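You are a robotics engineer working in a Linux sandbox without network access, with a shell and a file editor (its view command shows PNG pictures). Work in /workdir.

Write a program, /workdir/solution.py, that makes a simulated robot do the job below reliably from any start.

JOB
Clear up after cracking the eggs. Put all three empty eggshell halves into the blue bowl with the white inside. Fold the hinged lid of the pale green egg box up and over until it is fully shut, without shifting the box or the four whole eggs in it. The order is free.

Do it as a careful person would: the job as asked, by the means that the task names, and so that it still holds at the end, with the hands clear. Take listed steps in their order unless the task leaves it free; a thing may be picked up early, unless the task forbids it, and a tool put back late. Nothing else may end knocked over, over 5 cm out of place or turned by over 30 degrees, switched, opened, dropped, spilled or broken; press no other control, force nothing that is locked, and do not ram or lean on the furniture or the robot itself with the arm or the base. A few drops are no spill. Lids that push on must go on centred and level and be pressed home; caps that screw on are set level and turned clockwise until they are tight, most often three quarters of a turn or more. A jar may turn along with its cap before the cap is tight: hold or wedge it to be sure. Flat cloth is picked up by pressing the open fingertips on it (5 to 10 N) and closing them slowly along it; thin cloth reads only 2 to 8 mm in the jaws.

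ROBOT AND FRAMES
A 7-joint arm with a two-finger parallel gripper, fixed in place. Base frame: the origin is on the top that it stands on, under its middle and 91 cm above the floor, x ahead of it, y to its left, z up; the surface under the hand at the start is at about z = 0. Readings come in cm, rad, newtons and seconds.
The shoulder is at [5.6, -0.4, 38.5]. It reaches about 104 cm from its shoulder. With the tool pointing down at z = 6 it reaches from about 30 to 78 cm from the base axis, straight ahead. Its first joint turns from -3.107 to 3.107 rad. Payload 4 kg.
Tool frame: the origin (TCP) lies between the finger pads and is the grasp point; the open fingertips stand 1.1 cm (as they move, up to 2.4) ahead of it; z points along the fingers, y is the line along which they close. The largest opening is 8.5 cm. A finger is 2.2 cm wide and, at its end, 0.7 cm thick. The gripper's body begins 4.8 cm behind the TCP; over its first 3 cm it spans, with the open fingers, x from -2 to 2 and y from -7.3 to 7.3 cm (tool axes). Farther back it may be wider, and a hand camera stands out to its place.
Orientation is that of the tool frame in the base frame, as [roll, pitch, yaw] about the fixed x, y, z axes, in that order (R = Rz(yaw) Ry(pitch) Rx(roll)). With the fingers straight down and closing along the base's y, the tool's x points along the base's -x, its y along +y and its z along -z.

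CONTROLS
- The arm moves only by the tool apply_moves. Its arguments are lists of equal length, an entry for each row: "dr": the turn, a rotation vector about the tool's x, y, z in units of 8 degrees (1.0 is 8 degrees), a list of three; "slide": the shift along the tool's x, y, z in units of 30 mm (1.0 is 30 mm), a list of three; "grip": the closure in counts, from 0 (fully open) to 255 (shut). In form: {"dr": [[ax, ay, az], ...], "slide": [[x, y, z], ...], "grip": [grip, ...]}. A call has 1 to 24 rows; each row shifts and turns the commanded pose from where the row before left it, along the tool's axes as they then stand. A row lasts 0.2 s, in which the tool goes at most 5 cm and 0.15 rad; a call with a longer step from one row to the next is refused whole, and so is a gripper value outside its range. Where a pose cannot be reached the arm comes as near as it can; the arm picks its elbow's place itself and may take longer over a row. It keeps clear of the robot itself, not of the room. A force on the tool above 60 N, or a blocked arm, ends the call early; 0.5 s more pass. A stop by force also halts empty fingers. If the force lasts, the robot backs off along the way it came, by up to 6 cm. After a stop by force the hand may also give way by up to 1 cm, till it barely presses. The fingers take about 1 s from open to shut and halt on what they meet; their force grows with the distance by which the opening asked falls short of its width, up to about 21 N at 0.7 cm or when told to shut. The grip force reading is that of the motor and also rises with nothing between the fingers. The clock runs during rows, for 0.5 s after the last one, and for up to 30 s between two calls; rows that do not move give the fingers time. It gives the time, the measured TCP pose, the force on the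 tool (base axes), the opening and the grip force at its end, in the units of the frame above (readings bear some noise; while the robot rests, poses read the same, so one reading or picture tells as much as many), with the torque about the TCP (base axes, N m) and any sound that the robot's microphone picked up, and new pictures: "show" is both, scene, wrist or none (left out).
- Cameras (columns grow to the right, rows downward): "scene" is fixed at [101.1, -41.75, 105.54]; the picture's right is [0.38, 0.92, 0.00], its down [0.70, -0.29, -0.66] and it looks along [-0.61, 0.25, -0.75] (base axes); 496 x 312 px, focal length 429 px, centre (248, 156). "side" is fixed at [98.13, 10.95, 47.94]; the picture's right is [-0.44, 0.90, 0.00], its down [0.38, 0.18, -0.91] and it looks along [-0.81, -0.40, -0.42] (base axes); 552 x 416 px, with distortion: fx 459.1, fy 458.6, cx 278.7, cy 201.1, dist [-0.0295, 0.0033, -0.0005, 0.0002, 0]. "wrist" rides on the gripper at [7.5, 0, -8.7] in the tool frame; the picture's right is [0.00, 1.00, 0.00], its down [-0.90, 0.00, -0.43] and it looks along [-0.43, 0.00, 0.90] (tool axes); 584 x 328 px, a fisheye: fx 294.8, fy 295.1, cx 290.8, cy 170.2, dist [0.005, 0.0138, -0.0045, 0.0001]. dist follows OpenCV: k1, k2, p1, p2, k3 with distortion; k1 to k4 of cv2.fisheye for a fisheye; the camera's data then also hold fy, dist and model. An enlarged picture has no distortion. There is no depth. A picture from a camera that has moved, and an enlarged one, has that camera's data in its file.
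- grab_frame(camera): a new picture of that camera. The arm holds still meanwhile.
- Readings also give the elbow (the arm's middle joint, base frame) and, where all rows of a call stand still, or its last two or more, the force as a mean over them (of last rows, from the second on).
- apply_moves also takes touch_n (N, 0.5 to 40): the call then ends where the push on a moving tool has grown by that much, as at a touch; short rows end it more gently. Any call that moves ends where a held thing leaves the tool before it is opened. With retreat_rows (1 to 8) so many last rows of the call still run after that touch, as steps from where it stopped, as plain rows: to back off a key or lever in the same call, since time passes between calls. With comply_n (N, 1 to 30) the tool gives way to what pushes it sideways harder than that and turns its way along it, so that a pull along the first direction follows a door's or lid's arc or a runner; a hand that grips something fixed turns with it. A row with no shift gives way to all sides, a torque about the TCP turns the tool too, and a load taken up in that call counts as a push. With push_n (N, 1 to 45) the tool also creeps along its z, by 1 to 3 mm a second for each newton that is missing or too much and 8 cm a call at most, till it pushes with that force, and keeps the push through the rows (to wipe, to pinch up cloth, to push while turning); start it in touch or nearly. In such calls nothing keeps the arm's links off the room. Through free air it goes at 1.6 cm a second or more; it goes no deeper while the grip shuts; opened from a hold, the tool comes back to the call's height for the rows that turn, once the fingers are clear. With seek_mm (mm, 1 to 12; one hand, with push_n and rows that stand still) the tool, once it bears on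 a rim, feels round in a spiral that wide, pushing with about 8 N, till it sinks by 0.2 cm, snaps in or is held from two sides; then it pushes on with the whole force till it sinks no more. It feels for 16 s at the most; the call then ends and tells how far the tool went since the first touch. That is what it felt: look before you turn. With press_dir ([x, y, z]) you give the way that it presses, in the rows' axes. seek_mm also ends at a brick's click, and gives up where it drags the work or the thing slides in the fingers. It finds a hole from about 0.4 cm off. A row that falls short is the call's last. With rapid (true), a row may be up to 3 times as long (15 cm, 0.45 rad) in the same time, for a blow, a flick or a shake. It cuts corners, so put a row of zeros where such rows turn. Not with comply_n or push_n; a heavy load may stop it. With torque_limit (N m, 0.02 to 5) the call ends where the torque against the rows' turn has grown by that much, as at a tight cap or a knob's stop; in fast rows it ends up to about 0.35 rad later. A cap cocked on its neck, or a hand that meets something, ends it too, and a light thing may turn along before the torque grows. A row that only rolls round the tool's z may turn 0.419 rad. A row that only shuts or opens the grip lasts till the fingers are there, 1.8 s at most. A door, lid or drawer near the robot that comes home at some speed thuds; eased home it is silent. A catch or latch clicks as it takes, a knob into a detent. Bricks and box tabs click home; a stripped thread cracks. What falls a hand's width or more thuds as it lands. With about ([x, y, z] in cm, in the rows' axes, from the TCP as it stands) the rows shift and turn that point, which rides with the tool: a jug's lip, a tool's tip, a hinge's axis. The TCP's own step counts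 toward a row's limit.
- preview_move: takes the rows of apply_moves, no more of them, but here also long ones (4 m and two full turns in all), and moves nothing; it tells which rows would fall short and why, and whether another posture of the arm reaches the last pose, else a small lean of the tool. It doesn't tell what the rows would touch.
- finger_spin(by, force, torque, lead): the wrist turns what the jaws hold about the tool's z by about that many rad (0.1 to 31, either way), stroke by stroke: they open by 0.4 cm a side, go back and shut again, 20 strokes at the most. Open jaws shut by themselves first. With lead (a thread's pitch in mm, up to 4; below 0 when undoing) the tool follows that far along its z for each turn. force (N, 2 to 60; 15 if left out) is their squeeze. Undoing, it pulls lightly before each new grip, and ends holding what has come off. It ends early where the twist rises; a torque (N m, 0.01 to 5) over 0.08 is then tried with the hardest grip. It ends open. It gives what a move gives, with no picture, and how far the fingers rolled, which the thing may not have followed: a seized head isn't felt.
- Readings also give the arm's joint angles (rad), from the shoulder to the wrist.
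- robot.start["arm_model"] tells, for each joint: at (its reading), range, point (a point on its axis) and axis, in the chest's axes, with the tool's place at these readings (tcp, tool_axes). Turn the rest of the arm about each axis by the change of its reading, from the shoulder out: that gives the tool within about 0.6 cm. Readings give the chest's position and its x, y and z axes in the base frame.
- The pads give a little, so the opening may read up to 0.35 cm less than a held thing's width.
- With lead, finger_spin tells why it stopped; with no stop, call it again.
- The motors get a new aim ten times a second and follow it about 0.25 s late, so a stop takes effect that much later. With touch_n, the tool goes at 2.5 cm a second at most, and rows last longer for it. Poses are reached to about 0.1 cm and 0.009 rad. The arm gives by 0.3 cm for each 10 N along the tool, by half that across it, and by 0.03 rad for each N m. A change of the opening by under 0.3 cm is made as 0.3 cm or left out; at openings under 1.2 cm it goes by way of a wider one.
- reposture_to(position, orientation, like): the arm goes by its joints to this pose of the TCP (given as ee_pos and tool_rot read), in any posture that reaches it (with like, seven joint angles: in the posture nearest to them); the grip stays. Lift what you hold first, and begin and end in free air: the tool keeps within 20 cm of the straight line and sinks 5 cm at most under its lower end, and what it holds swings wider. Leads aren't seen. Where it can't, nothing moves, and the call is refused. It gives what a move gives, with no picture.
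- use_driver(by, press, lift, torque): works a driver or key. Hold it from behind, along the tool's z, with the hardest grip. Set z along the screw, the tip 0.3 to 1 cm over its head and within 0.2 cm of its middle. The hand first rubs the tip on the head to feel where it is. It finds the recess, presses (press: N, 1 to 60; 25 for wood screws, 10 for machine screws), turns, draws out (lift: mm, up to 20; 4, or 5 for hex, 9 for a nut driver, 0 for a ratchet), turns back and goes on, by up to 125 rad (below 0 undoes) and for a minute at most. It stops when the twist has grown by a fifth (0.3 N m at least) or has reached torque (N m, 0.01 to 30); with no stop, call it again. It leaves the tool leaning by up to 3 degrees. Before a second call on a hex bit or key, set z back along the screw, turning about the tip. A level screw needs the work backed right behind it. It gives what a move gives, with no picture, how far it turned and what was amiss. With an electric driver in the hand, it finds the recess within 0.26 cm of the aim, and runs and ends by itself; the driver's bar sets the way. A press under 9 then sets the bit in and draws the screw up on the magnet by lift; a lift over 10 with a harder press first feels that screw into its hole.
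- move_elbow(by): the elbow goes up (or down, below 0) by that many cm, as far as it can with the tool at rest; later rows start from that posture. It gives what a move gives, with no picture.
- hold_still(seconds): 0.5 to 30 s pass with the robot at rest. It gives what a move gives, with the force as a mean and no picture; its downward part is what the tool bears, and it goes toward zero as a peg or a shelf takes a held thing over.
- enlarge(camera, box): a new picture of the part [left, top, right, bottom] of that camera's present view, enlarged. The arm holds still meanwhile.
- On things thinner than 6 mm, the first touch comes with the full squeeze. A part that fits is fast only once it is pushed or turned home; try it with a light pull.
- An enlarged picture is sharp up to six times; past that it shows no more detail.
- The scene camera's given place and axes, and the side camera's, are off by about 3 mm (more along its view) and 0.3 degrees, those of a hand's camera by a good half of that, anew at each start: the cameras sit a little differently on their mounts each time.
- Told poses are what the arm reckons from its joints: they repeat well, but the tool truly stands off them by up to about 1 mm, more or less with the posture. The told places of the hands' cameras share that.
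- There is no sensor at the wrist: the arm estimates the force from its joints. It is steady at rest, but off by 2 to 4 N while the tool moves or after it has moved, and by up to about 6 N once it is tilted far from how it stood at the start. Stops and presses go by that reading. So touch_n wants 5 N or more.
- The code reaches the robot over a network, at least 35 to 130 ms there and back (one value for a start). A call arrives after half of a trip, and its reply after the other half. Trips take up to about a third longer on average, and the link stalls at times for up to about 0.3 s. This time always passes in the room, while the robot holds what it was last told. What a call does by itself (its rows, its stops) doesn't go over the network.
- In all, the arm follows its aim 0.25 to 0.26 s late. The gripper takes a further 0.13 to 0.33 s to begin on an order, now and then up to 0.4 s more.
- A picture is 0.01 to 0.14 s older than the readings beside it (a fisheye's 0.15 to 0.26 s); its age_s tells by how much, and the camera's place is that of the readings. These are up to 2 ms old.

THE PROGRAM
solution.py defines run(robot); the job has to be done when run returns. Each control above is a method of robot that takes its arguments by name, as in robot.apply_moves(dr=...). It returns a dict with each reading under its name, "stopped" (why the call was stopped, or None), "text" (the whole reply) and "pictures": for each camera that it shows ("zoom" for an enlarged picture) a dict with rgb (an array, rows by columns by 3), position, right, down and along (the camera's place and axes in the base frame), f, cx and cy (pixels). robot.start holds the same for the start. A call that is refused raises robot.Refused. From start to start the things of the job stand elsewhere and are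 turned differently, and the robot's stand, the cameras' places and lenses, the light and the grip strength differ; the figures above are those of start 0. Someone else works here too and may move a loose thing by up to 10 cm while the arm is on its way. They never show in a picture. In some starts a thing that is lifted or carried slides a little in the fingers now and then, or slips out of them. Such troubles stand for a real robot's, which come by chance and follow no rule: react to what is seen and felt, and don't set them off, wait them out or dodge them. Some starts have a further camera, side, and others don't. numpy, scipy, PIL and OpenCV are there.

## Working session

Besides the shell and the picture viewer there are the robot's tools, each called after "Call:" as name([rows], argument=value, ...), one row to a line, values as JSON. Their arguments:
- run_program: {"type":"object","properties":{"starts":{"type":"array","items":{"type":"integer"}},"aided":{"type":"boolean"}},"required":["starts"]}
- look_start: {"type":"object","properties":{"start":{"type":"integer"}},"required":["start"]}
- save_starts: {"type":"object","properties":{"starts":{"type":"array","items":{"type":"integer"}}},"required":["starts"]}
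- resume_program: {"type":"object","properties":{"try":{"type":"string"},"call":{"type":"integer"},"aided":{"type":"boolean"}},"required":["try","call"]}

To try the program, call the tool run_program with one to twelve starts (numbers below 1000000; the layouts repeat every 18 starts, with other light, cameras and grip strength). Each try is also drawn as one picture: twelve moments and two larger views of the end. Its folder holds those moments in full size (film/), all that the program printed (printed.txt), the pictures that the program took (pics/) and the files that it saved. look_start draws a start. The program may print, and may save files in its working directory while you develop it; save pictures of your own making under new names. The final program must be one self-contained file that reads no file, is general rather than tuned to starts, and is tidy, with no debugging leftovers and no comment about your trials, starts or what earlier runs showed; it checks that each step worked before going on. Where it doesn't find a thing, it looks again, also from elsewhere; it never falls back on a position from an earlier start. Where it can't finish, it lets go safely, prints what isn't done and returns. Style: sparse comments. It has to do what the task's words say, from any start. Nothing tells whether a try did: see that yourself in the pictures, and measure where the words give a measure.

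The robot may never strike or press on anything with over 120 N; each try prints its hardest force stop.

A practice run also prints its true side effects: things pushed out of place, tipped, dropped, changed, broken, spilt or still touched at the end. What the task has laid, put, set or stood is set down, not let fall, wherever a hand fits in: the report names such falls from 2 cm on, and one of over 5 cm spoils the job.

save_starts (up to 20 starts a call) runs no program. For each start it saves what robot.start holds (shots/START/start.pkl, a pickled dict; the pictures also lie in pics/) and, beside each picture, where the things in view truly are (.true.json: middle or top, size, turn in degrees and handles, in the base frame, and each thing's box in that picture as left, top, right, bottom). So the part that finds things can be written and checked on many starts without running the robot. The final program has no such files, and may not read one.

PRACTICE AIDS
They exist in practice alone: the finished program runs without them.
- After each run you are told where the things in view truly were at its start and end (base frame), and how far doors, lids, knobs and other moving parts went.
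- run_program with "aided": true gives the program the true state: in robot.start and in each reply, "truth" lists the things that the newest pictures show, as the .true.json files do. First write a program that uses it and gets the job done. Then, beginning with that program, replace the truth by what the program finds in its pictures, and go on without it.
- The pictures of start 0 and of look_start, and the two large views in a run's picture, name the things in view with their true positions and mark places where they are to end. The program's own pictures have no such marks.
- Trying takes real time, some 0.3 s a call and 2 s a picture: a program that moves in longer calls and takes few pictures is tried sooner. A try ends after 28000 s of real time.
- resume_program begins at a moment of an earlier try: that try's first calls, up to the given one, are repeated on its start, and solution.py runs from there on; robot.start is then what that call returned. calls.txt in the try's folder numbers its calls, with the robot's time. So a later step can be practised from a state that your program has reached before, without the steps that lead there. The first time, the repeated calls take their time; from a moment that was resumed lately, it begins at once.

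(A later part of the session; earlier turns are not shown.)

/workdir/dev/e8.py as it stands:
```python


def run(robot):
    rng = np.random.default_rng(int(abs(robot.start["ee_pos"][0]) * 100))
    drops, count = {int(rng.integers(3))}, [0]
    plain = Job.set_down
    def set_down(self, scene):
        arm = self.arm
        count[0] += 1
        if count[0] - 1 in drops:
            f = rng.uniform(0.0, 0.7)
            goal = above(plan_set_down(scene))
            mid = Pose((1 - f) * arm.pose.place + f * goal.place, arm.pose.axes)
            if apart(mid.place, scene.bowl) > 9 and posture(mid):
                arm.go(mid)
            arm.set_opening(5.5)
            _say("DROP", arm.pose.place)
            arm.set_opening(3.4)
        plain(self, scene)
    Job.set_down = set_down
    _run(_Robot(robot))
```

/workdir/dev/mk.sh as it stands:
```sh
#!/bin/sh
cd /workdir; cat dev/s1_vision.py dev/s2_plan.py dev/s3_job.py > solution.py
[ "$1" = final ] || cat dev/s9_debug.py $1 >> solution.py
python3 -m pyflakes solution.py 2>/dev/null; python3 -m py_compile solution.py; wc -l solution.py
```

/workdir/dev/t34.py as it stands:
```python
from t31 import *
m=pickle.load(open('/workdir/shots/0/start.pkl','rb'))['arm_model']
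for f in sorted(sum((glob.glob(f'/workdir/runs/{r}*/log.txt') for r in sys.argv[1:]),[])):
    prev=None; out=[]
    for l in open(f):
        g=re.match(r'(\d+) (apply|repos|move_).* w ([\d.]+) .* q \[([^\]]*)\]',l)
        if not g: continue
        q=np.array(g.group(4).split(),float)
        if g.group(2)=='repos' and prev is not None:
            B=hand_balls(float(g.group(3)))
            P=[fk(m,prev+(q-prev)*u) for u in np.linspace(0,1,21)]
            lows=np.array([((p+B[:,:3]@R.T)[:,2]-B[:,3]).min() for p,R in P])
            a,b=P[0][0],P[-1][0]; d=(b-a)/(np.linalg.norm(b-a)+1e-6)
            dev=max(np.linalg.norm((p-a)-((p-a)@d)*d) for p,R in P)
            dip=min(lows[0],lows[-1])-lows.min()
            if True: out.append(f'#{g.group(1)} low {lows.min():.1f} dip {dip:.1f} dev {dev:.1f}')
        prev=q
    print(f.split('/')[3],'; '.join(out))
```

Call:
run_program(starts=[45013,7013,1020,1016,33,35,14,19])

```text
start 45013: the program ran to its end; ended at 11 s after 4 calls; force stops 0; side effects: none; picture: runs/039_start45013/film.png
truly, at the start (base frame, cm): egg shell middle [41.4, -12.5, 3.7], turned 31.0 degrees; egg bowl middle [16.7, -26.9, 3.4], turned 70.0 degrees; egg shell middle [16.5, -11.1, 1.3], turned 18.0 degrees; egg shell middle [26.4, -5.8, 1.4], turned -172.0 degrees; egg box lid middle [34.8, -29.0, 4.1], turned to 150.0 degrees (shut 0.0, open 150.0); waffle iron lid middle [50.0, 16.5, 19.5], turned to 122.0 degrees (shut 0.0, open 122.0); dishcloth middle [44.8, 5.1, 2.8], its own corners [[52.8, 12.1, 2.5], [37.8, 12.8, 2.5], [37.4, 12.2, 3.1], [52.5, 11.9, 3.1]], 53% lying open; cutting board middle [46.5, -1.2, 1.1], turned 178.0 degrees; waffle iron cord middle [64.3, 2.4, 0.5]; waffle iron plug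 middle [71.5, -19.7, 6.2], turned 180.0 degrees; egg middle [48.5, -29.0, 3.2], turned -155.0 degrees; egg middle [43.5, -29.0, 3.1], turned -95.0 degrees; egg box middle [46.0, -29.0, 1.7], turned 90.0 degrees; egg middle [48.4, -34.1, 3.1], turned 85.0 degrees; egg middle [43.5, -34.1, 3.2], turned 144.0 degrees; paper towel middle [27.9, 18.3, 0.0], its own corners [[33.5, 33.2, 0.0], [18.7, 31.2, 0.0], [22.3, 3.5, 0.0], [37.2, 5.5, 0.0]], 100% lying open
truly, at the end (base frame, cm): egg shell middle [41.4, -12.5, 3.7], turned 31.0 degrees; egg bowl middle [16.7, -26.9, 3.4], turned 70.0 degrees; egg shell middle [16.5, -11.1, 1.3], turned 18.0 degrees; egg shell middle [26.4, -5.8, 1.4], turned -172.0 degrees; egg box lid middle [34.8, -29.0, 4.1], turned to 150.0 degrees (shut 0.0, open 150.0); waffle iron lid middle [50.0, 16.5, 19.5], turned to 122.0 degrees (shut 0.0, open 122.0); dishcloth middle [44.8, 5.1, 2.8], its own corners [[52.8, 12.1, 2.5], [37.8, 12.8, 2.5], [37.4, 12.2, 3.1], [52.5, 11.9, 3.1]], 53% lying open; cutting board middle [46.5, -1.2, 1.1], turned 178.0 degrees; paper towel middle [27.9, 18.3, 0.0], its own corners [[33.5, 33.2, 0.0], [18.7, 31.2, 0.0], [22.3, 3.5, 0.0], [37.2, 5.5, 0.0]], 100% lying open
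truly, parts that move: egg box lid turns from 0 (shut) to 150 (open) degrees: 150 at the start, 150 to 150 on the way, 150 at the end; waffle iron lid turns from 0 (shut) to 122 (open) degrees: 122 at the start, 122 to 122 on the way, 122 at the end

start 7013: the program ran to its end; ended at 10 s after 4 calls; force stops 0; side effects: none; picture: runs/039_start7013/film.png
truly, at the start (base frame, cm): egg shell middle [45.8, -7.7, 3.7], turned 129.0 degrees; egg bowl middle [25.1, -21.3, 3.4], turned 6.0 degrees; egg shell middle [32.2, -8.5, 1.3], turned -108.0 degrees; egg shell middle [20.4, 1.5, 1.4], turned 144.0 degrees; egg box lid middle [39.8, -24.0, 4.1], turned to 150.0 degrees (shut 0.0, open 150.0); waffle iron lid middle [55.0, 21.5, 19.5], turned to 122.0 degrees (shut 0.0, open 122.0); cutting board middle [51.5, 3.8, 1.1], turned 178.0 degrees; dishcloth middle [49.8, 10.1, 2.8], its own corners [[57.8, 17.1, 2.5], [42.8, 17.8, 2.5], [42.4, 17.2, 3.1], [57.5, 16.9, 3.1]], 53% lying open; egg middle [53.5, -24.0, 3.2], turned -155.0 degrees; egg middle [48.5, -24.0, 3.1], turned -95.0 degrees; waffle iron cord middle [69.3, 7.4, 0.5]; waffle iron plug middle [76.5, -14.7, 6.2], turned 180.0 degrees; egg box middle [51.0, -24.0, 1.7], turned 90.0 degrees; egg middle [53.4, -29.1, 3.1], turned 85.0 degrees; egg middle [48.5, -29.1, 3.2], turned 144.0 degrees
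truly, at the end (base frame, cm): egg shell middle [45.8, -7.7, 3.7], turned 129.0 degrees; egg bowl middle [25.1, -21.3, 3.4], turned 6.0 degrees; egg shell middle [32.2, -8.5, 1.3], turned -108.0 degrees; egg shell middle [20.4, 1.5, 1.4], turned 144.0 degrees; egg box lid middle [39.8, -24.0, 4.1], turned to 150.0 degrees (shut 0.0, open 150.0); waffle iron lid middle [55.0, 21.5, 19.5], turned to 122.0 degrees (shut 0.0, open 122.0); dishcloth middle [49.8, 10.1, 2.8], its own corners [[57.8, 17.1, 2.5], [42.8, 17.8, 2.5], [42.4, 17.2, 3.1], [57.5, 16.9, 3.1]], 53% lying open; cutting board middle [51.5, 3.8, 1.1], turned 178.0 degrees; egg middle [48.5, -24.0, 3.1], turned -95.0 degrees; egg middle [53.5, -24.0, 3.2], turned -155.0 degrees; egg box middle [51.0, -24.0, 1.7], turned 90.0 degrees
truly, parts that move: egg box lid turns from 0 (shut) to 150 (open) degrees: 150 at the start, 150 to 150 on the way, 150 at the end; waffle iron lid turns from 0 (shut) to 122 (open) degrees: 122 at the start, 122 to 122 on the way, 122 at the end

start 1020: the program ran to its end; ended at 11 s after 4 calls; force stops 0; side effects: none; picture: runs/039_start1020/film.png
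truly, at the start (base frame, cm): egg shell middle [46.6, -5.4, 3.7], turned 139.0 degrees; egg bowl middle [15.3, -21.5, 3.4], turned -11.0 degrees; egg shell middle [26.4, 5.1, 1.3], turned -100.0 degrees; egg shell middle [34.3, 4.1, 1.4], turned 76.0 degrees; egg box lid middle [39.8, -24.0, 4.1], turned to 150.0 degrees (shut 0.0, open 150.0); waffle iron lid middle [55.0, 21.5, 19.5], turned to 122.0 degrees (shut 0.0, open 122.0); cutting board middle [51.5, 3.8, 1.1], turned 178.0 degrees; dishcloth middle [49.8, 10.1, 2.8], its own corners [[57.8, 17.1, 2.5], [42.8, 17.8, 2.5], [42.4, 17.2, 3.1], [57.5, 16.9, 3.1]], 53% lying open; waffle iron plug middle [76.5, -14.7, 6.2], turned 180.0 degrees; egg middle [53.5, -24.0, 3.2], turned -155.0 degrees; egg middle [48.5, -24.0, 3.1], turned -95.0 degrees; waffle iron cord middle [69.3, 7.4, 0.5]; egg box middle [51.0, -24.0, 1.7], turned 90.0 degrees; egg middle [53.4, -29.1, 3.1], turned 85.0 degrees; egg middle [48.5, -29.1, 3.2], turned 144.0 degrees
truly, at the end (base frame, cm): egg shell middle [46.6, -5.4, 3.7], turned 139.0 degrees; egg bowl middle [15.3, -21.5, 3.4], turned -11.0 degrees; egg shell middle [26.4, 5.1, 1.3], turned -100.0 degrees; egg shell middle [34.3, 4.1, 1.4], turned 76.0 degrees; egg box lid middle [39.8, -24.0, 4.1], turned to 150.0 degrees (shut 0.0, open 150.0); waffle iron lid middle [55.0, 21.5, 19.5], turned to 122.0 degrees (shut 0.0, open 122.0); dishcloth middle [49.8, 10.1, 2.8], its own corners [[57.8, 17.1, 2.5], [42.8, 17.8, 2.5], [42.4, 17.2, 3.1], [57.5, 16.9, 3.1]], 53% lying open; cutting board middle [51.5, 3.8, 1.1], turned 178.0 degrees; egg middle [48.5, -24.0, 3.1], turned -95.0 degrees; egg middle [53.5, -24.0, 3.2], turned -155.0 degrees; egg box middle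 [51.0, -24.0, 1.7], turned 90.0 degrees
truly, parts that move: egg box lid turns from 0 (shut) to 150 (open) degrees: 150 at the start, 150 to 150 on the way, 150 at the end; waffle iron lid turns from 0 (shut) to 122 (open) degrees: 122 at the start, 122 to 122 on the way, 122 at the end

start 1016: the program ran to its end; ended at 13 s after 4 calls; force stops 0; side effects: none; picture: runs/039_start1016/film.png
truly, at the start (base frame, cm): egg shell middle [45.2, -2.6, 3.7], turned -117.0 degrees; egg bowl middle [22.9, -23.3, 3.4], turned 28.0 degrees; egg shell middle [24.5, 1.9, 1.3], turned -112.0 degrees; egg shell middle [19.9, -5.5, 1.4], turned -69.0 degrees; egg box lid middle [39.9, -24.0, 4.1], turned to 150.0 degrees (shut 0.0, open 150.0); waffle iron lid middle [55.0, 21.5, 19.5], turned to 122.0 degrees (shut 0.0, open 122.0); dishcloth middle [49.8, 10.1, 2.8], its own corners [[57.8, 17.1, 2.5], [42.8, 17.8, 2.5], [42.4, 17.2, 3.1], [57.5, 16.9, 3.1]], 53% lying open; cutting board middle [51.5, 3.8, 1.1], turned 178.0 degrees; egg middle [48.5, -24.0, 3.1], turned -95.0 degrees; egg middle [53.5, -24.0, 3.2], turned -155.0 degrees; egg box middle [51.0, -24.0, 1.7], turned 90.0 degrees; waffle iron cord middle [69.3, 7.5, 0.5]
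truly, at the end (base frame, cm): egg shell middle [45.2, -2.6, 3.7], turned -117.0 degrees; egg bowl middle [22.9, -23.3, 3.4], turned 28.0 degrees; egg shell middle [24.5, 1.9, 1.3], turned -112.0 degrees; egg shell middle [19.9, -5.5, 1.4], turned -69.0 degrees; egg box lid middle [39.9, -24.0, 4.1], turned to 150.0 degrees (shut 0.0, open 150.0); waffle iron lid middle [55.0, 21.5, 19.5], turned to 122.0 degrees (shut 0.0, open 122.0); dishcloth middle [49.8, 10.1, 2.8], its own corners [[57.8, 17.1, 2.5], [42.8, 17.8, 2.5], [42.4, 17.2, 3.1], [57.5, 16.9, 3.1]], 53% lying open; cutting board middle [51.5, 3.8, 1.1], turned 178.0 degrees; egg middle [48.5, -24.0, 3.1], turned -95.0 degrees
truly, parts that move: egg box lid turns from 0 (shut) to 150 (open) degrees: 150 at the start, 150 to 150 on the way, 150 at the end; waffle iron lid turns from 0 (shut) to 122 (open) degrees: 122 at the start, 122 to 122 on the way, 122 at the end

start 33: the program ran to its end; ended at 11 s after 4 calls; force stops 0; side effects: none; picture: runs/039_start33/film.png
truly, at the start (base frame, cm): egg shell middle [48.3, -8.7, 3.7], turned 93.0 degrees; egg bowl middle [17.0, -32.0, 3.4], turned 180.0 degrees; egg shell middle [13.7, -10.9, 1.3], turned 109.0 degrees; egg shell middle [30.3, -18.4, 1.4], turned 138.0 degrees; egg box lid middle [34.9, -29.0, 4.1], turned to 150.0 degrees (shut 0.0, open 150.0); waffle iron lid middle [50.0, 16.5, 19.5], turned to 122.0 degrees (shut 0.0, open 122.0); dishcloth middle [44.8, 5.1, 2.8], its own corners [[52.8, 12.1, 2.5], [37.8, 12.8, 2.5], [37.4, 12.2, 3.1], [52.5, 11.9, 3.1]], 53% lying open; cutting board middle [46.5, -1.2, 1.1], turned 178.0 degrees; waffle iron cord middle [64.3, 2.5, 0.5]; waffle iron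 plug middle [71.5, -19.7, 6.2], turned -180.0 degrees; egg middle [48.5, -29.0, 3.2], turned -155.0 degrees; egg middle [43.5, -29.0, 3.1], turned -95.0 degrees
truly, at the end (base frame, cm): egg shell middle [48.3, -8.7, 3.7], turned 93.0 degrees; egg bowl middle [17.0, -32.0, 3.4], turned 180.0 degrees; egg shell middle [13.7, -10.9, 1.3], turned 109.0 degrees; egg shell middle [30.3, -18.4, 1.4], turned 138.0 degrees; egg box lid middle [34.9, -29.0, 4.1], turned to 150.0 degrees (shut 0.0, open 150.0); waffle iron lid middle [50.0, 16.5, 19.5], turned to 122.0 degrees (shut 0.0, open 122.0); dishcloth middle [44.8, 5.1, 2.8], its own corners [[52.8, 12.1, 2.5], [37.8, 12.8, 2.5], [37.4, 12.2, 3.1], [52.5, 11.9, 3.1]], 53% lying open; cutting board middle [46.5, -1.2, 1.1], turned 178.0 degrees; paper towel middle [27.9, 18.3, 0.0], its own corners [[33.5, 33.2, 0.0], [18.6, 31.2, 0.0], [22.3, 3.5, 0.0], [37.2, 5.5, 0.0]], 100% lying open; egg middle [43.5, -29.0, 3.1], turned -95.0 degrees
truly, parts that move: egg box lid turns from 0 (shut) to 150 (open) degrees: 150 at the start, 150 to 150 on the way, 150 at the end; waffle iron lid turns from 0 (shut) to 122 (open) degrees: 122 at the start, 122 to 122 on the way, 122 at the end

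start 35: the program ran to its end; ended at 9 s after 4 calls; force stops 0; side effects: none; picture: runs/039_start35/film.png
truly, at the start (base frame, cm): egg shell middle [46.1, -2.2, 3.7], turned -125.0 degrees; egg bowl middle [16.6, -23.1, 3.4], turned -24.0 degrees; egg shell middle [36.5, -13.3, 1.3], turned 64.0 degrees; egg shell middle [32.7, -0.9, 1.4], turned 19.0 degrees; egg box lid middle [39.8, -24.0, 4.1], turned to 150.0 degrees (shut 0.0, open 150.0); waffle iron lid middle [55.0, 21.5, 19.5], turned to 122.0 degrees (shut 0.0, open 122.0); dishcloth middle [49.8, 10.1, 2.8], its own corners [[57.8, 17.1, 2.5], [42.8, 17.8, 2.5], [42.4, 17.2, 3.1], [57.5, 16.9, 3.1]], 53% lying open; cutting board middle [51.5, 3.8, 1.1], turned 178.0 degrees; waffle iron middle [55.0, 44.5, 4.7], turned 180.0 degrees; paper towel middle [32.9, 23.3, 0.0], its own corners [[38.5, 38.2, 0.0], [23.7, 36.2, 0.0], [27.3, 8.5, 0.0], [42.2, 10.5, 0.0]], 100% lying open; waffle iron cord middle [69.3, 7.4, 0.5]; batter ladle middle [20.3, 23.5, 3.0], turned -90.0 degrees
truly, at the end (base frame, cm): egg shell middle [46.1, -2.2, 3.7], turned -125.0 degrees; egg bowl middle [16.6, -23.1, 3.4], turned -24.0 degrees; egg shell middle [36.5, -13.3, 1.3], turned 64.0 degrees; egg shell middle [32.7, -0.9, 1.4], turned 19.0 degrees; egg box lid middle [39.8, -24.0, 4.1], turned to 150.0 degrees (shut 0.0, open 150.0); waffle iron lid middle [55.0, 21.5, 19.5], turned to 122.0 degrees (shut 0.0, open 122.0); dishcloth middle [49.8, 10.1, 2.8], its own corners [[57.8, 17.1, 2.5], [42.8, 17.8, 2.5], [42.4, 17.2, 3.1], [57.5, 16.9, 3.1]], 53% lying open; paper towel middle [32.9, 23.3, 0.0], its own corners [[38.5, 38.2, 0.0], [23.7, 36.2, 0.0], [27.3, 8.5, 0.0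], [42.2, 10.5, 0.0]], 100% lying open; batter ladle middle [20.3, 23.5, 3.0], turned -90.0 degrees; cutting board middle [51.5, 3.8, 1.1], turned 178.0 degrees
truly, parts that move: egg box lid turns from 0 (shut) to 150 (open) degrees: 150 at the start, 150 to 150 on the way, 150 at the end; waffle iron lid turns from 0 (shut) to 122 (open) degrees: 122 at the start, 122 to 122 on the way, 122 at the end

start 14: the program ran to its end; ended at 10 s after 4 calls; force stops 0; side effects: none; picture: runs/039_start14/film.png
truly, at the start (base frame, cm): egg shell middle [48.4, -6.8, 3.7], turned -81.0 degrees; egg bowl middle [22.0, -24.0, 3.4], turned -59.0 degrees; egg shell middle [17.5, 6.6, 1.3], turned -144.0 degrees; egg shell middle [18.9, -9.6, 1.4], turned 71.0 degrees; egg box lid middle [39.8, -24.0, 4.1], turned to 150.0 degrees (shut 0.0, open 150.0); waffle iron lid middle [55.0, 21.5, 19.5], turned to 122.0 degrees (shut 0.0, open 122.0); dishcloth middle [49.8, 10.1, 2.8], its own corners [[57.8, 17.1, 2.5], [42.8, 17.8, 2.5], [42.4, 17.2, 3.1], [57.5, 16.9, 3.1]], 53% lying open; cutting board middle [51.5, 3.8, 1.1], turned 178.0 degrees; waffle iron cord middle [69.3, 7.4, 0.5]
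truly, at the end (base frame, cm): egg shell middle [48.4, -6.8, 3.7], turned -81.0 degrees; egg bowl middle [22.0, -24.0, 3.4], turned -59.0 degrees; egg shell middle [17.5, 6.6, 1.3], turned -144.0 degrees; egg shell middle [18.9, -9.6, 1.4], turned 71.0 degrees; egg box lid middle [39.8, -24.0, 4.1], turned to 150.0 degrees (shut 0.0, open 150.0); waffle iron lid middle [55.0, 21.5, 19.5], turned to 122.0 degrees (shut 0.0, open 122.0); dishcloth middle [49.8, 10.1, 2.8], its own corners [[57.8, 17.1, 2.5], [42.8, 17.8, 2.5], [42.4, 17.2, 3.1], [57.5, 16.9, 3.1]], 53% lying open; cutting board middle [51.5, 3.8, 1.1], turned 178.0 degrees; paper towel middle [32.9, 23.3, 0.0], its own corners [[38.5, 38.2, 0.0], [23.7, 36.2, 0.0], [27.3, 8.5, 0.0], [42.2, 10.5, 0.0]], 100% lying open; batter ladle middle [20.3, 23.5, 3.0], turned -90.0 degrees
truly, parts that move: egg box lid turns from 0 (shut) to 150 (open) degrees: 150 at the start, 150 to 150 on the way, 150 at the end; waffle iron lid turns from 0 (shut) to 122 (open) degrees: 122 at the start, 122 to 122 on the way, 122 at the end

start 19: the program ran to its end; ended at 8 s after 4 calls; force stops 0; side effects: none; picture: runs/039_start19/film.png
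truly, at the start (base frame, cm): egg shell middle [46.3, -9.3, 3.7], turned 160.0 degrees; egg bowl middle [22.0, -32.0, 3.4], turned 180.0 degrees; egg shell middle [20.9, -16.3, 1.3], turned -81.0 degrees; egg shell middle [23.0, -8.4, 1.4], turned -8.0 degrees; egg box lid middle [39.8, -29.0, 4.1], turned to 150.0 degrees (shut 0.0, open 150.0); cane syrup bottle flip lid middle [20.4, -47.0, 17.1], turned to -0.0 degrees (shut 0.0, open 150.0); measuring jug middle [34.0, -50.0, 7.3], turned 20.0 degrees; cane syrup bottle middle [20.5, -47.0, 8.3], turned -100.0 degrees; kitchen roll middle [24.0, -64.0, 11.5], turned 180.0 degrees; egg middle [48.5, -34.1, 3.2], turned 144.0 degrees; dial middle [52.0, -47.0, 4.8], turned to 0.0 degrees (shut 0.0, open 355.0); egg middle [48.5, -29.0, 3.1], turned -95.0 degrees; egg middle [53.4, -34.1, 3.1], turned 85.0 degrees; lid middle [49.0, -65.0, 9.5], turned -170.0 degrees; kitchen timer middle [52.0, -47.0, 1.7], turned -150.0 degrees; egg middle [53.5, -29.0, 3.2], turned -155.0 degrees
truly, at the end (base frame, cm): egg shell middle [46.3, -9.3, 3.7], turned 160.0 degrees; egg bowl middle [22.0, -32.0, 3.4], turned 180.0 degrees; egg shell middle [20.9, -16.3, 1.3], turned -81.0 degrees; egg shell middle [23.0, -8.4, 1.4], turned -8.0 degrees; egg box lid middle [39.8, -29.0, 4.1], turned to 150.0 degrees (shut 0.0, open 150.0); cane syrup bottle flip lid middle [20.4, -47.0, 17.1], turned to -0.0 degrees (shut 0.0, open 150.0); cane syrup bottle middle [20.5, -47.0, 8.3], turned -100.0 degrees; measuring jug middle [34.0, -50.0, 7.3], turned 20.0 degrees; egg middle [48.5, -29.0, 3.1], turned -95.0 degrees; egg middle [48.5, -34.1, 3.2], turned 144.0 degrees; egg box middle [51.0, -29.0, 1.7], turned 90.0 degrees
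truly, parts that move: egg box lid turns from 0 (shut) to 150 (open) degrees: 150 at the start, 150 to 150 on the way, 150 at the end; cane syrup bottle flip lid turns from 0 (shut) to 150 (open) degrees: -0 at the start, -0 to -0 on the way, -0 at the end; dial turns from 0 (shut) to 355 (open) degrees: 0 at the start, 0 to 0 on the way, 0 at the end
```

```bash
cd /workdir/dev; python3 t34.py 039; grep -E "^[1234] |REFUSED" ../runs/039*/log.txt | cut -c9-200; ls ../runs/039_start45013/film
```

```text
039_start1016 #3 low 37.0 dip 0.0 dev 0.8; #4 low 37.0 dip 0.0 dev 0.1
039_start1020 #3 low 34.3 dip 0.0 dev 0.5; #4 low 37.0 dip 0.0 dev 0.2
039_start14 #3 low 37.6 dip 0.0 dev 0.4; #4 low 37.0 dip 0.0 dev 0.1
039_start19 #3 low 36.0 dip 0.0 dev 0.5; #4 low 37.3 dip 0.0 dev 0.2
039_start33 #3 low 37.1 dip 0.0 dev 0.4; #4 low 37.0 dip 0.0 dev 0.0
039_start35 #3 low 32.7 dip 0.0 dev 0.6; #4 low 36.6 dip 0.0 dev 0.3
039_start45013 #3 low 27.8 dip 0.0 dev 0.5; #4 low 31.1 dip 0.0 dev 0.4
039_start7013 #3 low 33.4 dip 0.0 dev 0.6; #4 low 37.0 dip 0.0 dev 0.1
039_start1016/log.txt:1 apply 17  t 4.0 [45.97, 0.68, 38.24] F [0.4, 0.8, -0.6] w 8.51 0.1 q [ 2.36 -0.37  2.11  1.68  0.33  1.28  0.64] |  
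039_start1016/log.txt:2 move_ 0  t 5.0 [45.97, 0.67, 38.25] F [0.5, 0.6, -0.9] w 8.51 0.0 q [ 2.43 -0.33  2.23  1.68  0.28  1.27  0.71] |  ['out of reach, approached as far as the arm can: row
039_start1016/log.txt:3 repos 0  t 11.9 [45.98, 0.67, 42.22] F [0.8, -0.9, -1.3] w 8.51 0.0 q [ 0.04 -0.1   0.02  2.02  0.    0.73  0.  ] |  
039_start1016/log.txt:4 repos 0  t 12.9 [39.51, 0.56, 38.41] F [0.6, -0.2, -0.9] w 8.51 0.0 q [ 0.04 -0.12  0.02  2.1   0.    0.84  0.  ] |  
039_start1020/log.txt:1 apply 17  t 4.0 [54.22, -2.78, 35.54] F [-0.2, -0.2, 0.1] w 8.53 0.1 q [-0.47  0.55 -0.68  1.42  0.35  1.3   0.75] |  
039_start1020/log.txt:2 move_ 0  t 5.7 [54.2, -2.8, 35.44] F [0.7, 0.9, -0.8] w 8.53 0.1 q [-0.22  0.47 -0.25  1.43  0.12  1.25  0.95] |  ['out of reach, approached as far as the arm can: row 
039_start1020/log.txt:3 repos 0  t 9.2 [54.18, -2.87, 39.42] F [1.0, 1.4, 0.4] w 8.53 0.0 q [-0.12  0.13 -0.06  1.89  0.01  0.64 -0.01] |  
039_start1020/log.txt:4 repos 0  t 10.6 [39.42, -2.04, 38.43] F [1.8, 0.6, 0.5] w 8.53 0.0 q [-0.13 -0.12 -0.05  2.1  -0.02  0.84  0.03] |  
039_start14/log.txt:1 apply 16  t 3.8 [46.66, 3.93, 38.8] F [-1.2, 0.4, 0.0] w 8.52 0.0 q [-0.35  0.32 -0.6   1.6   0.18  1.28  0.87] |  
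039_start14/log.txt:2 move_ 0  t 5.3 [46.66, 3.92, 38.81] F [-1.4, 1.7, 0.4] w 8.52 0.0 q [-0.08  0.27 -0.22  1.61  0.06  1.27  0.99] |  ['out of reach, approached as far as the arm can: row 1
039_start14/log.txt:3 repos 0  t 8.9 [46.64, 3.83, 42.82] F [-0.5, 0.8, 0.7] w 8.52 0.1 q [ 0.09 -0.08 -0.01  1.98  0.    0.75 -0.  ] |  
039_start14/log.txt:4 repos 0  t 9.9 [39.35, 3.11, 38.41] F [0.8, 1.6, 1.4] w 8.52 0.0 q [ 0.08 -0.12 -0.01  2.1  -0.01  0.84  0.01] |  
039_start19/log.txt:1 apply 11  t 2.8 [34.37, -39.56, 37.17] F [0.4, -2.7, 0.4] w 8.5 0.0 q [-0.84  0.45  0.18  1.39 -0.08  1.31 -0.74] |  
039_start19/log.txt:2 move_ 0  t 3.7 [34.37, -39.56, 37.17] F [0.4, -2.7, 0.4] w 8.5 0.0 q [-0.84  0.45  0.18  1.39 -0.08  1.31 -0.74] |  ['out of reach, approached as far as the arm can: row 
039_start19/log.txt:3 repos 0  t 6.6 [34.32, -39.5, 41.2] F [-2.2, -1.4, -1.4] w 8.5 0.1 q [-0.93  0.12  0.04  1.84 -0.02  0.7   0.02] |  
039_start19/log.txt:4 repos 0  t 8.2 [25.52, -27.27, 38.42] F [1.2, -0.2, 1.4] w 8.5 0.1 q [-0.91 -0.12  0.04  2.09  0.    0.85  0.01] |  
039_start33/log.txt:1 apply 17  t 4.0 [50.42, -2.35, 38.18] F [0.7, 0.4, 3.3] w 8.5 0.0 q [-0.56  0.45 -0.78  1.49  0.33  1.33  0.73] |  
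039_start33/log.txt:2 move_ 0  t 6.0 [50.44, -2.37, 38.19] F [-1.1, 0.6, 2.3] w 8.5 0.2 q [-0.2   0.36 -0.21  1.5   0.08  1.28  0.96] |  ['out of reach, approached as far as the arm can: row 1
039_start33/log.txt:3 repos 0  t 9.5 [50.44, -2.39, 42.21] F [-1.1, 3.1, 0.9] w 8.5 0.1 q [-0.14  0.01 -0.08  1.92 -0.01  0.72  0.01] |  
039_start33/log.txt:4 repos 0  t 10.7 [39.46, -1.82, 38.36] F [1.3, 0.5, 1.1] w 8.5 0.1 q [-0.06 -0.12  0.01  2.1  -0.01  0.84  0.01] |  
039_start35/log.txt:1 apply 14  t 3.5 [50.82, 19.42, 33.81] F [-0.6, -1.3, 1.0] w 8.53 0.1 q [ 0.23  0.5  -0.27  1.44  0.13  1.22  0.86] |  
039_start35/log.txt:2 move_ 0  t 4.4 [50.83, 19.39, 33.8] F [-0.5, -1.4, 0.7] w 8.53 0.0 q [ 0.23  0.5  -0.27  1.44  0.13  1.22  0.86] |  ['out of reach, approached as far as the arm can: row 
039_start35/log.txt:3 repos 0  t 7.6 [50.79, 19.4, 37.74] F [-0.9, 1.7, -1.5] w 8.53 0.1 q [ 0.36  0.16 -0.06  1.9   0.03  0.59 -0.02] |  
039_start35/log.txt:4 repos 0  t 9.1 [36.78, 13.3, 38.39] F [0.2, 2.0, 1.7] w 8.53 0.1 q [ 0.33 -0.12 -0.07  2.1  -0.01  0.85  0.02] |  
039_start45013/log.txt:1 apply 17  t 4.0 [53.47, -1.5, 28.81] F [-0.8, 1.2, 1.9] w 8.53 0.1 q [-0.51  0.63 -0.77  1.57  0.47  1.14  0.58] |  
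039_start45013/log.txt:2 move_ 0  t 6.0 [53.47, -1.52, 28.82] F [-1.0, -0.4, 1.5] w 8.53 0.0 q [-0.13  0.51 -0.15  1.58  0.08  1.06  0.92] |  ['out of reach, approached as far as the arm can: 
039_start45013/log.txt:3 repos 0  t 9.3 [53.46, -1.53, 32.78] F [1.0, 0.2, 1.9] w 8.53 0.1 q [-0.01  0.2   0.03  2.05 -0.02  0.41  0.03] |  
039_start45013/log.txt:4 repos 0  t 11.3 [39.49, -1.1, 38.4] F [0.7, 1.0, 0.8] w 8.53 0.0 q [-0.01 -0.12  0.03  2.1   0.    0.85  0.01] |  
039_start7013/log.txt:1 apply 16  t 3.8 [51.64, -1.9, 34.22] F [-0.6, 0.0, 0.0] w 8.52 0.1 q [ 0.21  0.41  0.37  1.56 -0.15  1.19 -0.94] |  
039_start7013/log.txt:2 move_ 0  t 4.7 [51.65, -1.9, 34.23] F [-0.6, 0.0, 0.0] w 8.52 0.0 q [ 0.21  0.41  0.37  1.56 -0.15  1.19 -0.94] |  ['out of reach, approached as far as the arm can: row
039_start7013/log.txt:3 repos 0  t 8.2 [51.7, -1.87, 38.23] F [-0.8, -1.9, 0.6] w 8.52 0.1 q [ 0.01  0.08  0.06  1.98 -0.01  0.59  0.01] |  
039_start7013/log.txt:4 repos 0  t 10.0 [39.53, -1.39, 38.44] F [0.2, -2.3, 0.2] w 8.52 0.0 q [ 0.01 -0.12  0.06  2.09  0.    0.85  0.01] |  
00_0s.png
01_0s.png
02_6s.png
03_6s.png
04_6s.png
05_6s.png
06_11s.png
07_11s.png
08_11s.png
09_11s.png
10_11s.png
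11_11s.png
```

View /workdir/runs/039_start45013/film.png

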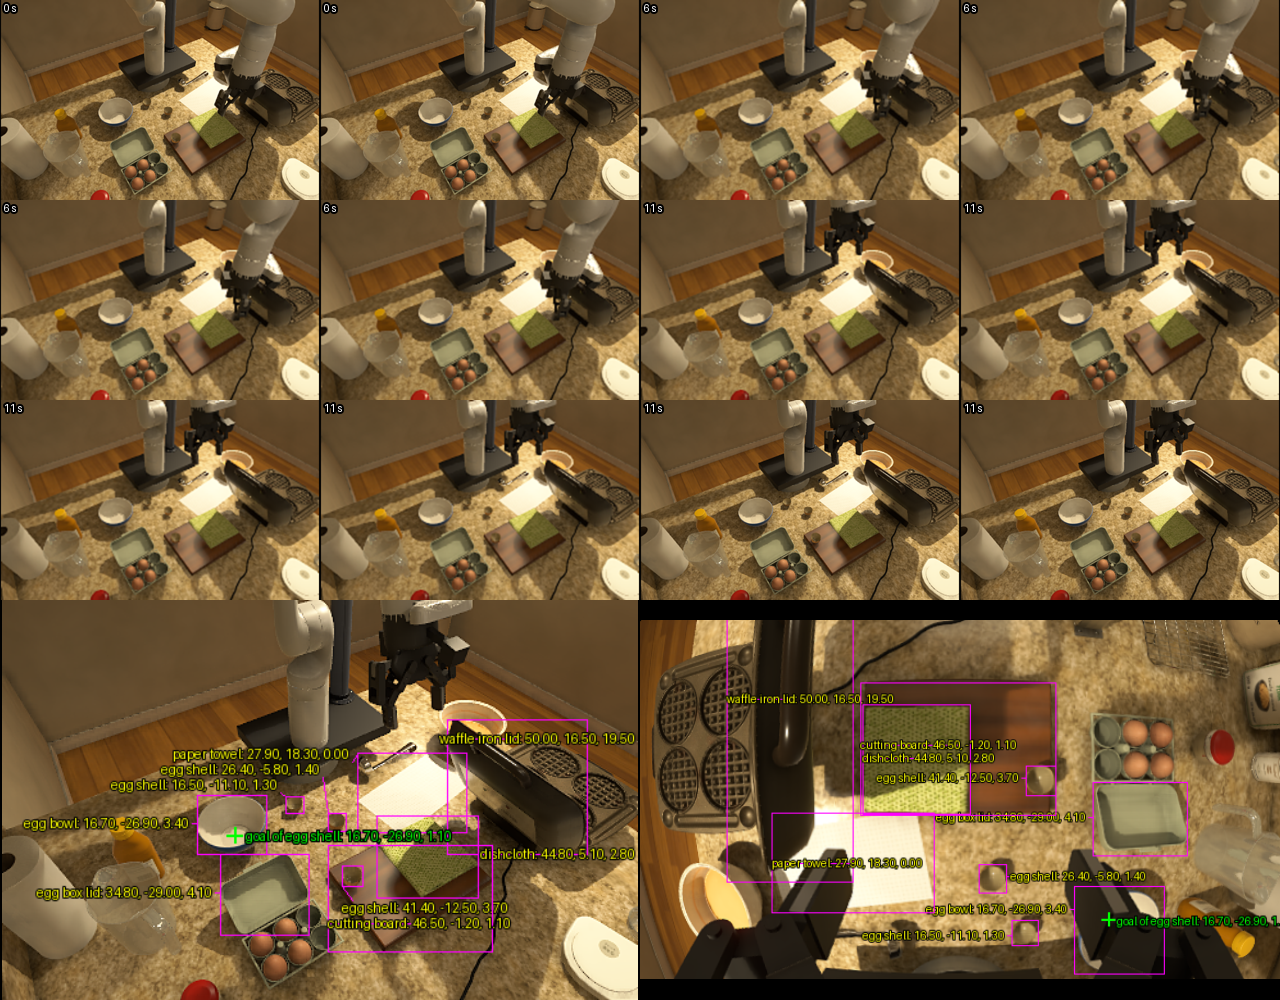

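```bash
cd /workdir; dev/mk.sh dev/e8.py
```

```text
999 solution.py
```

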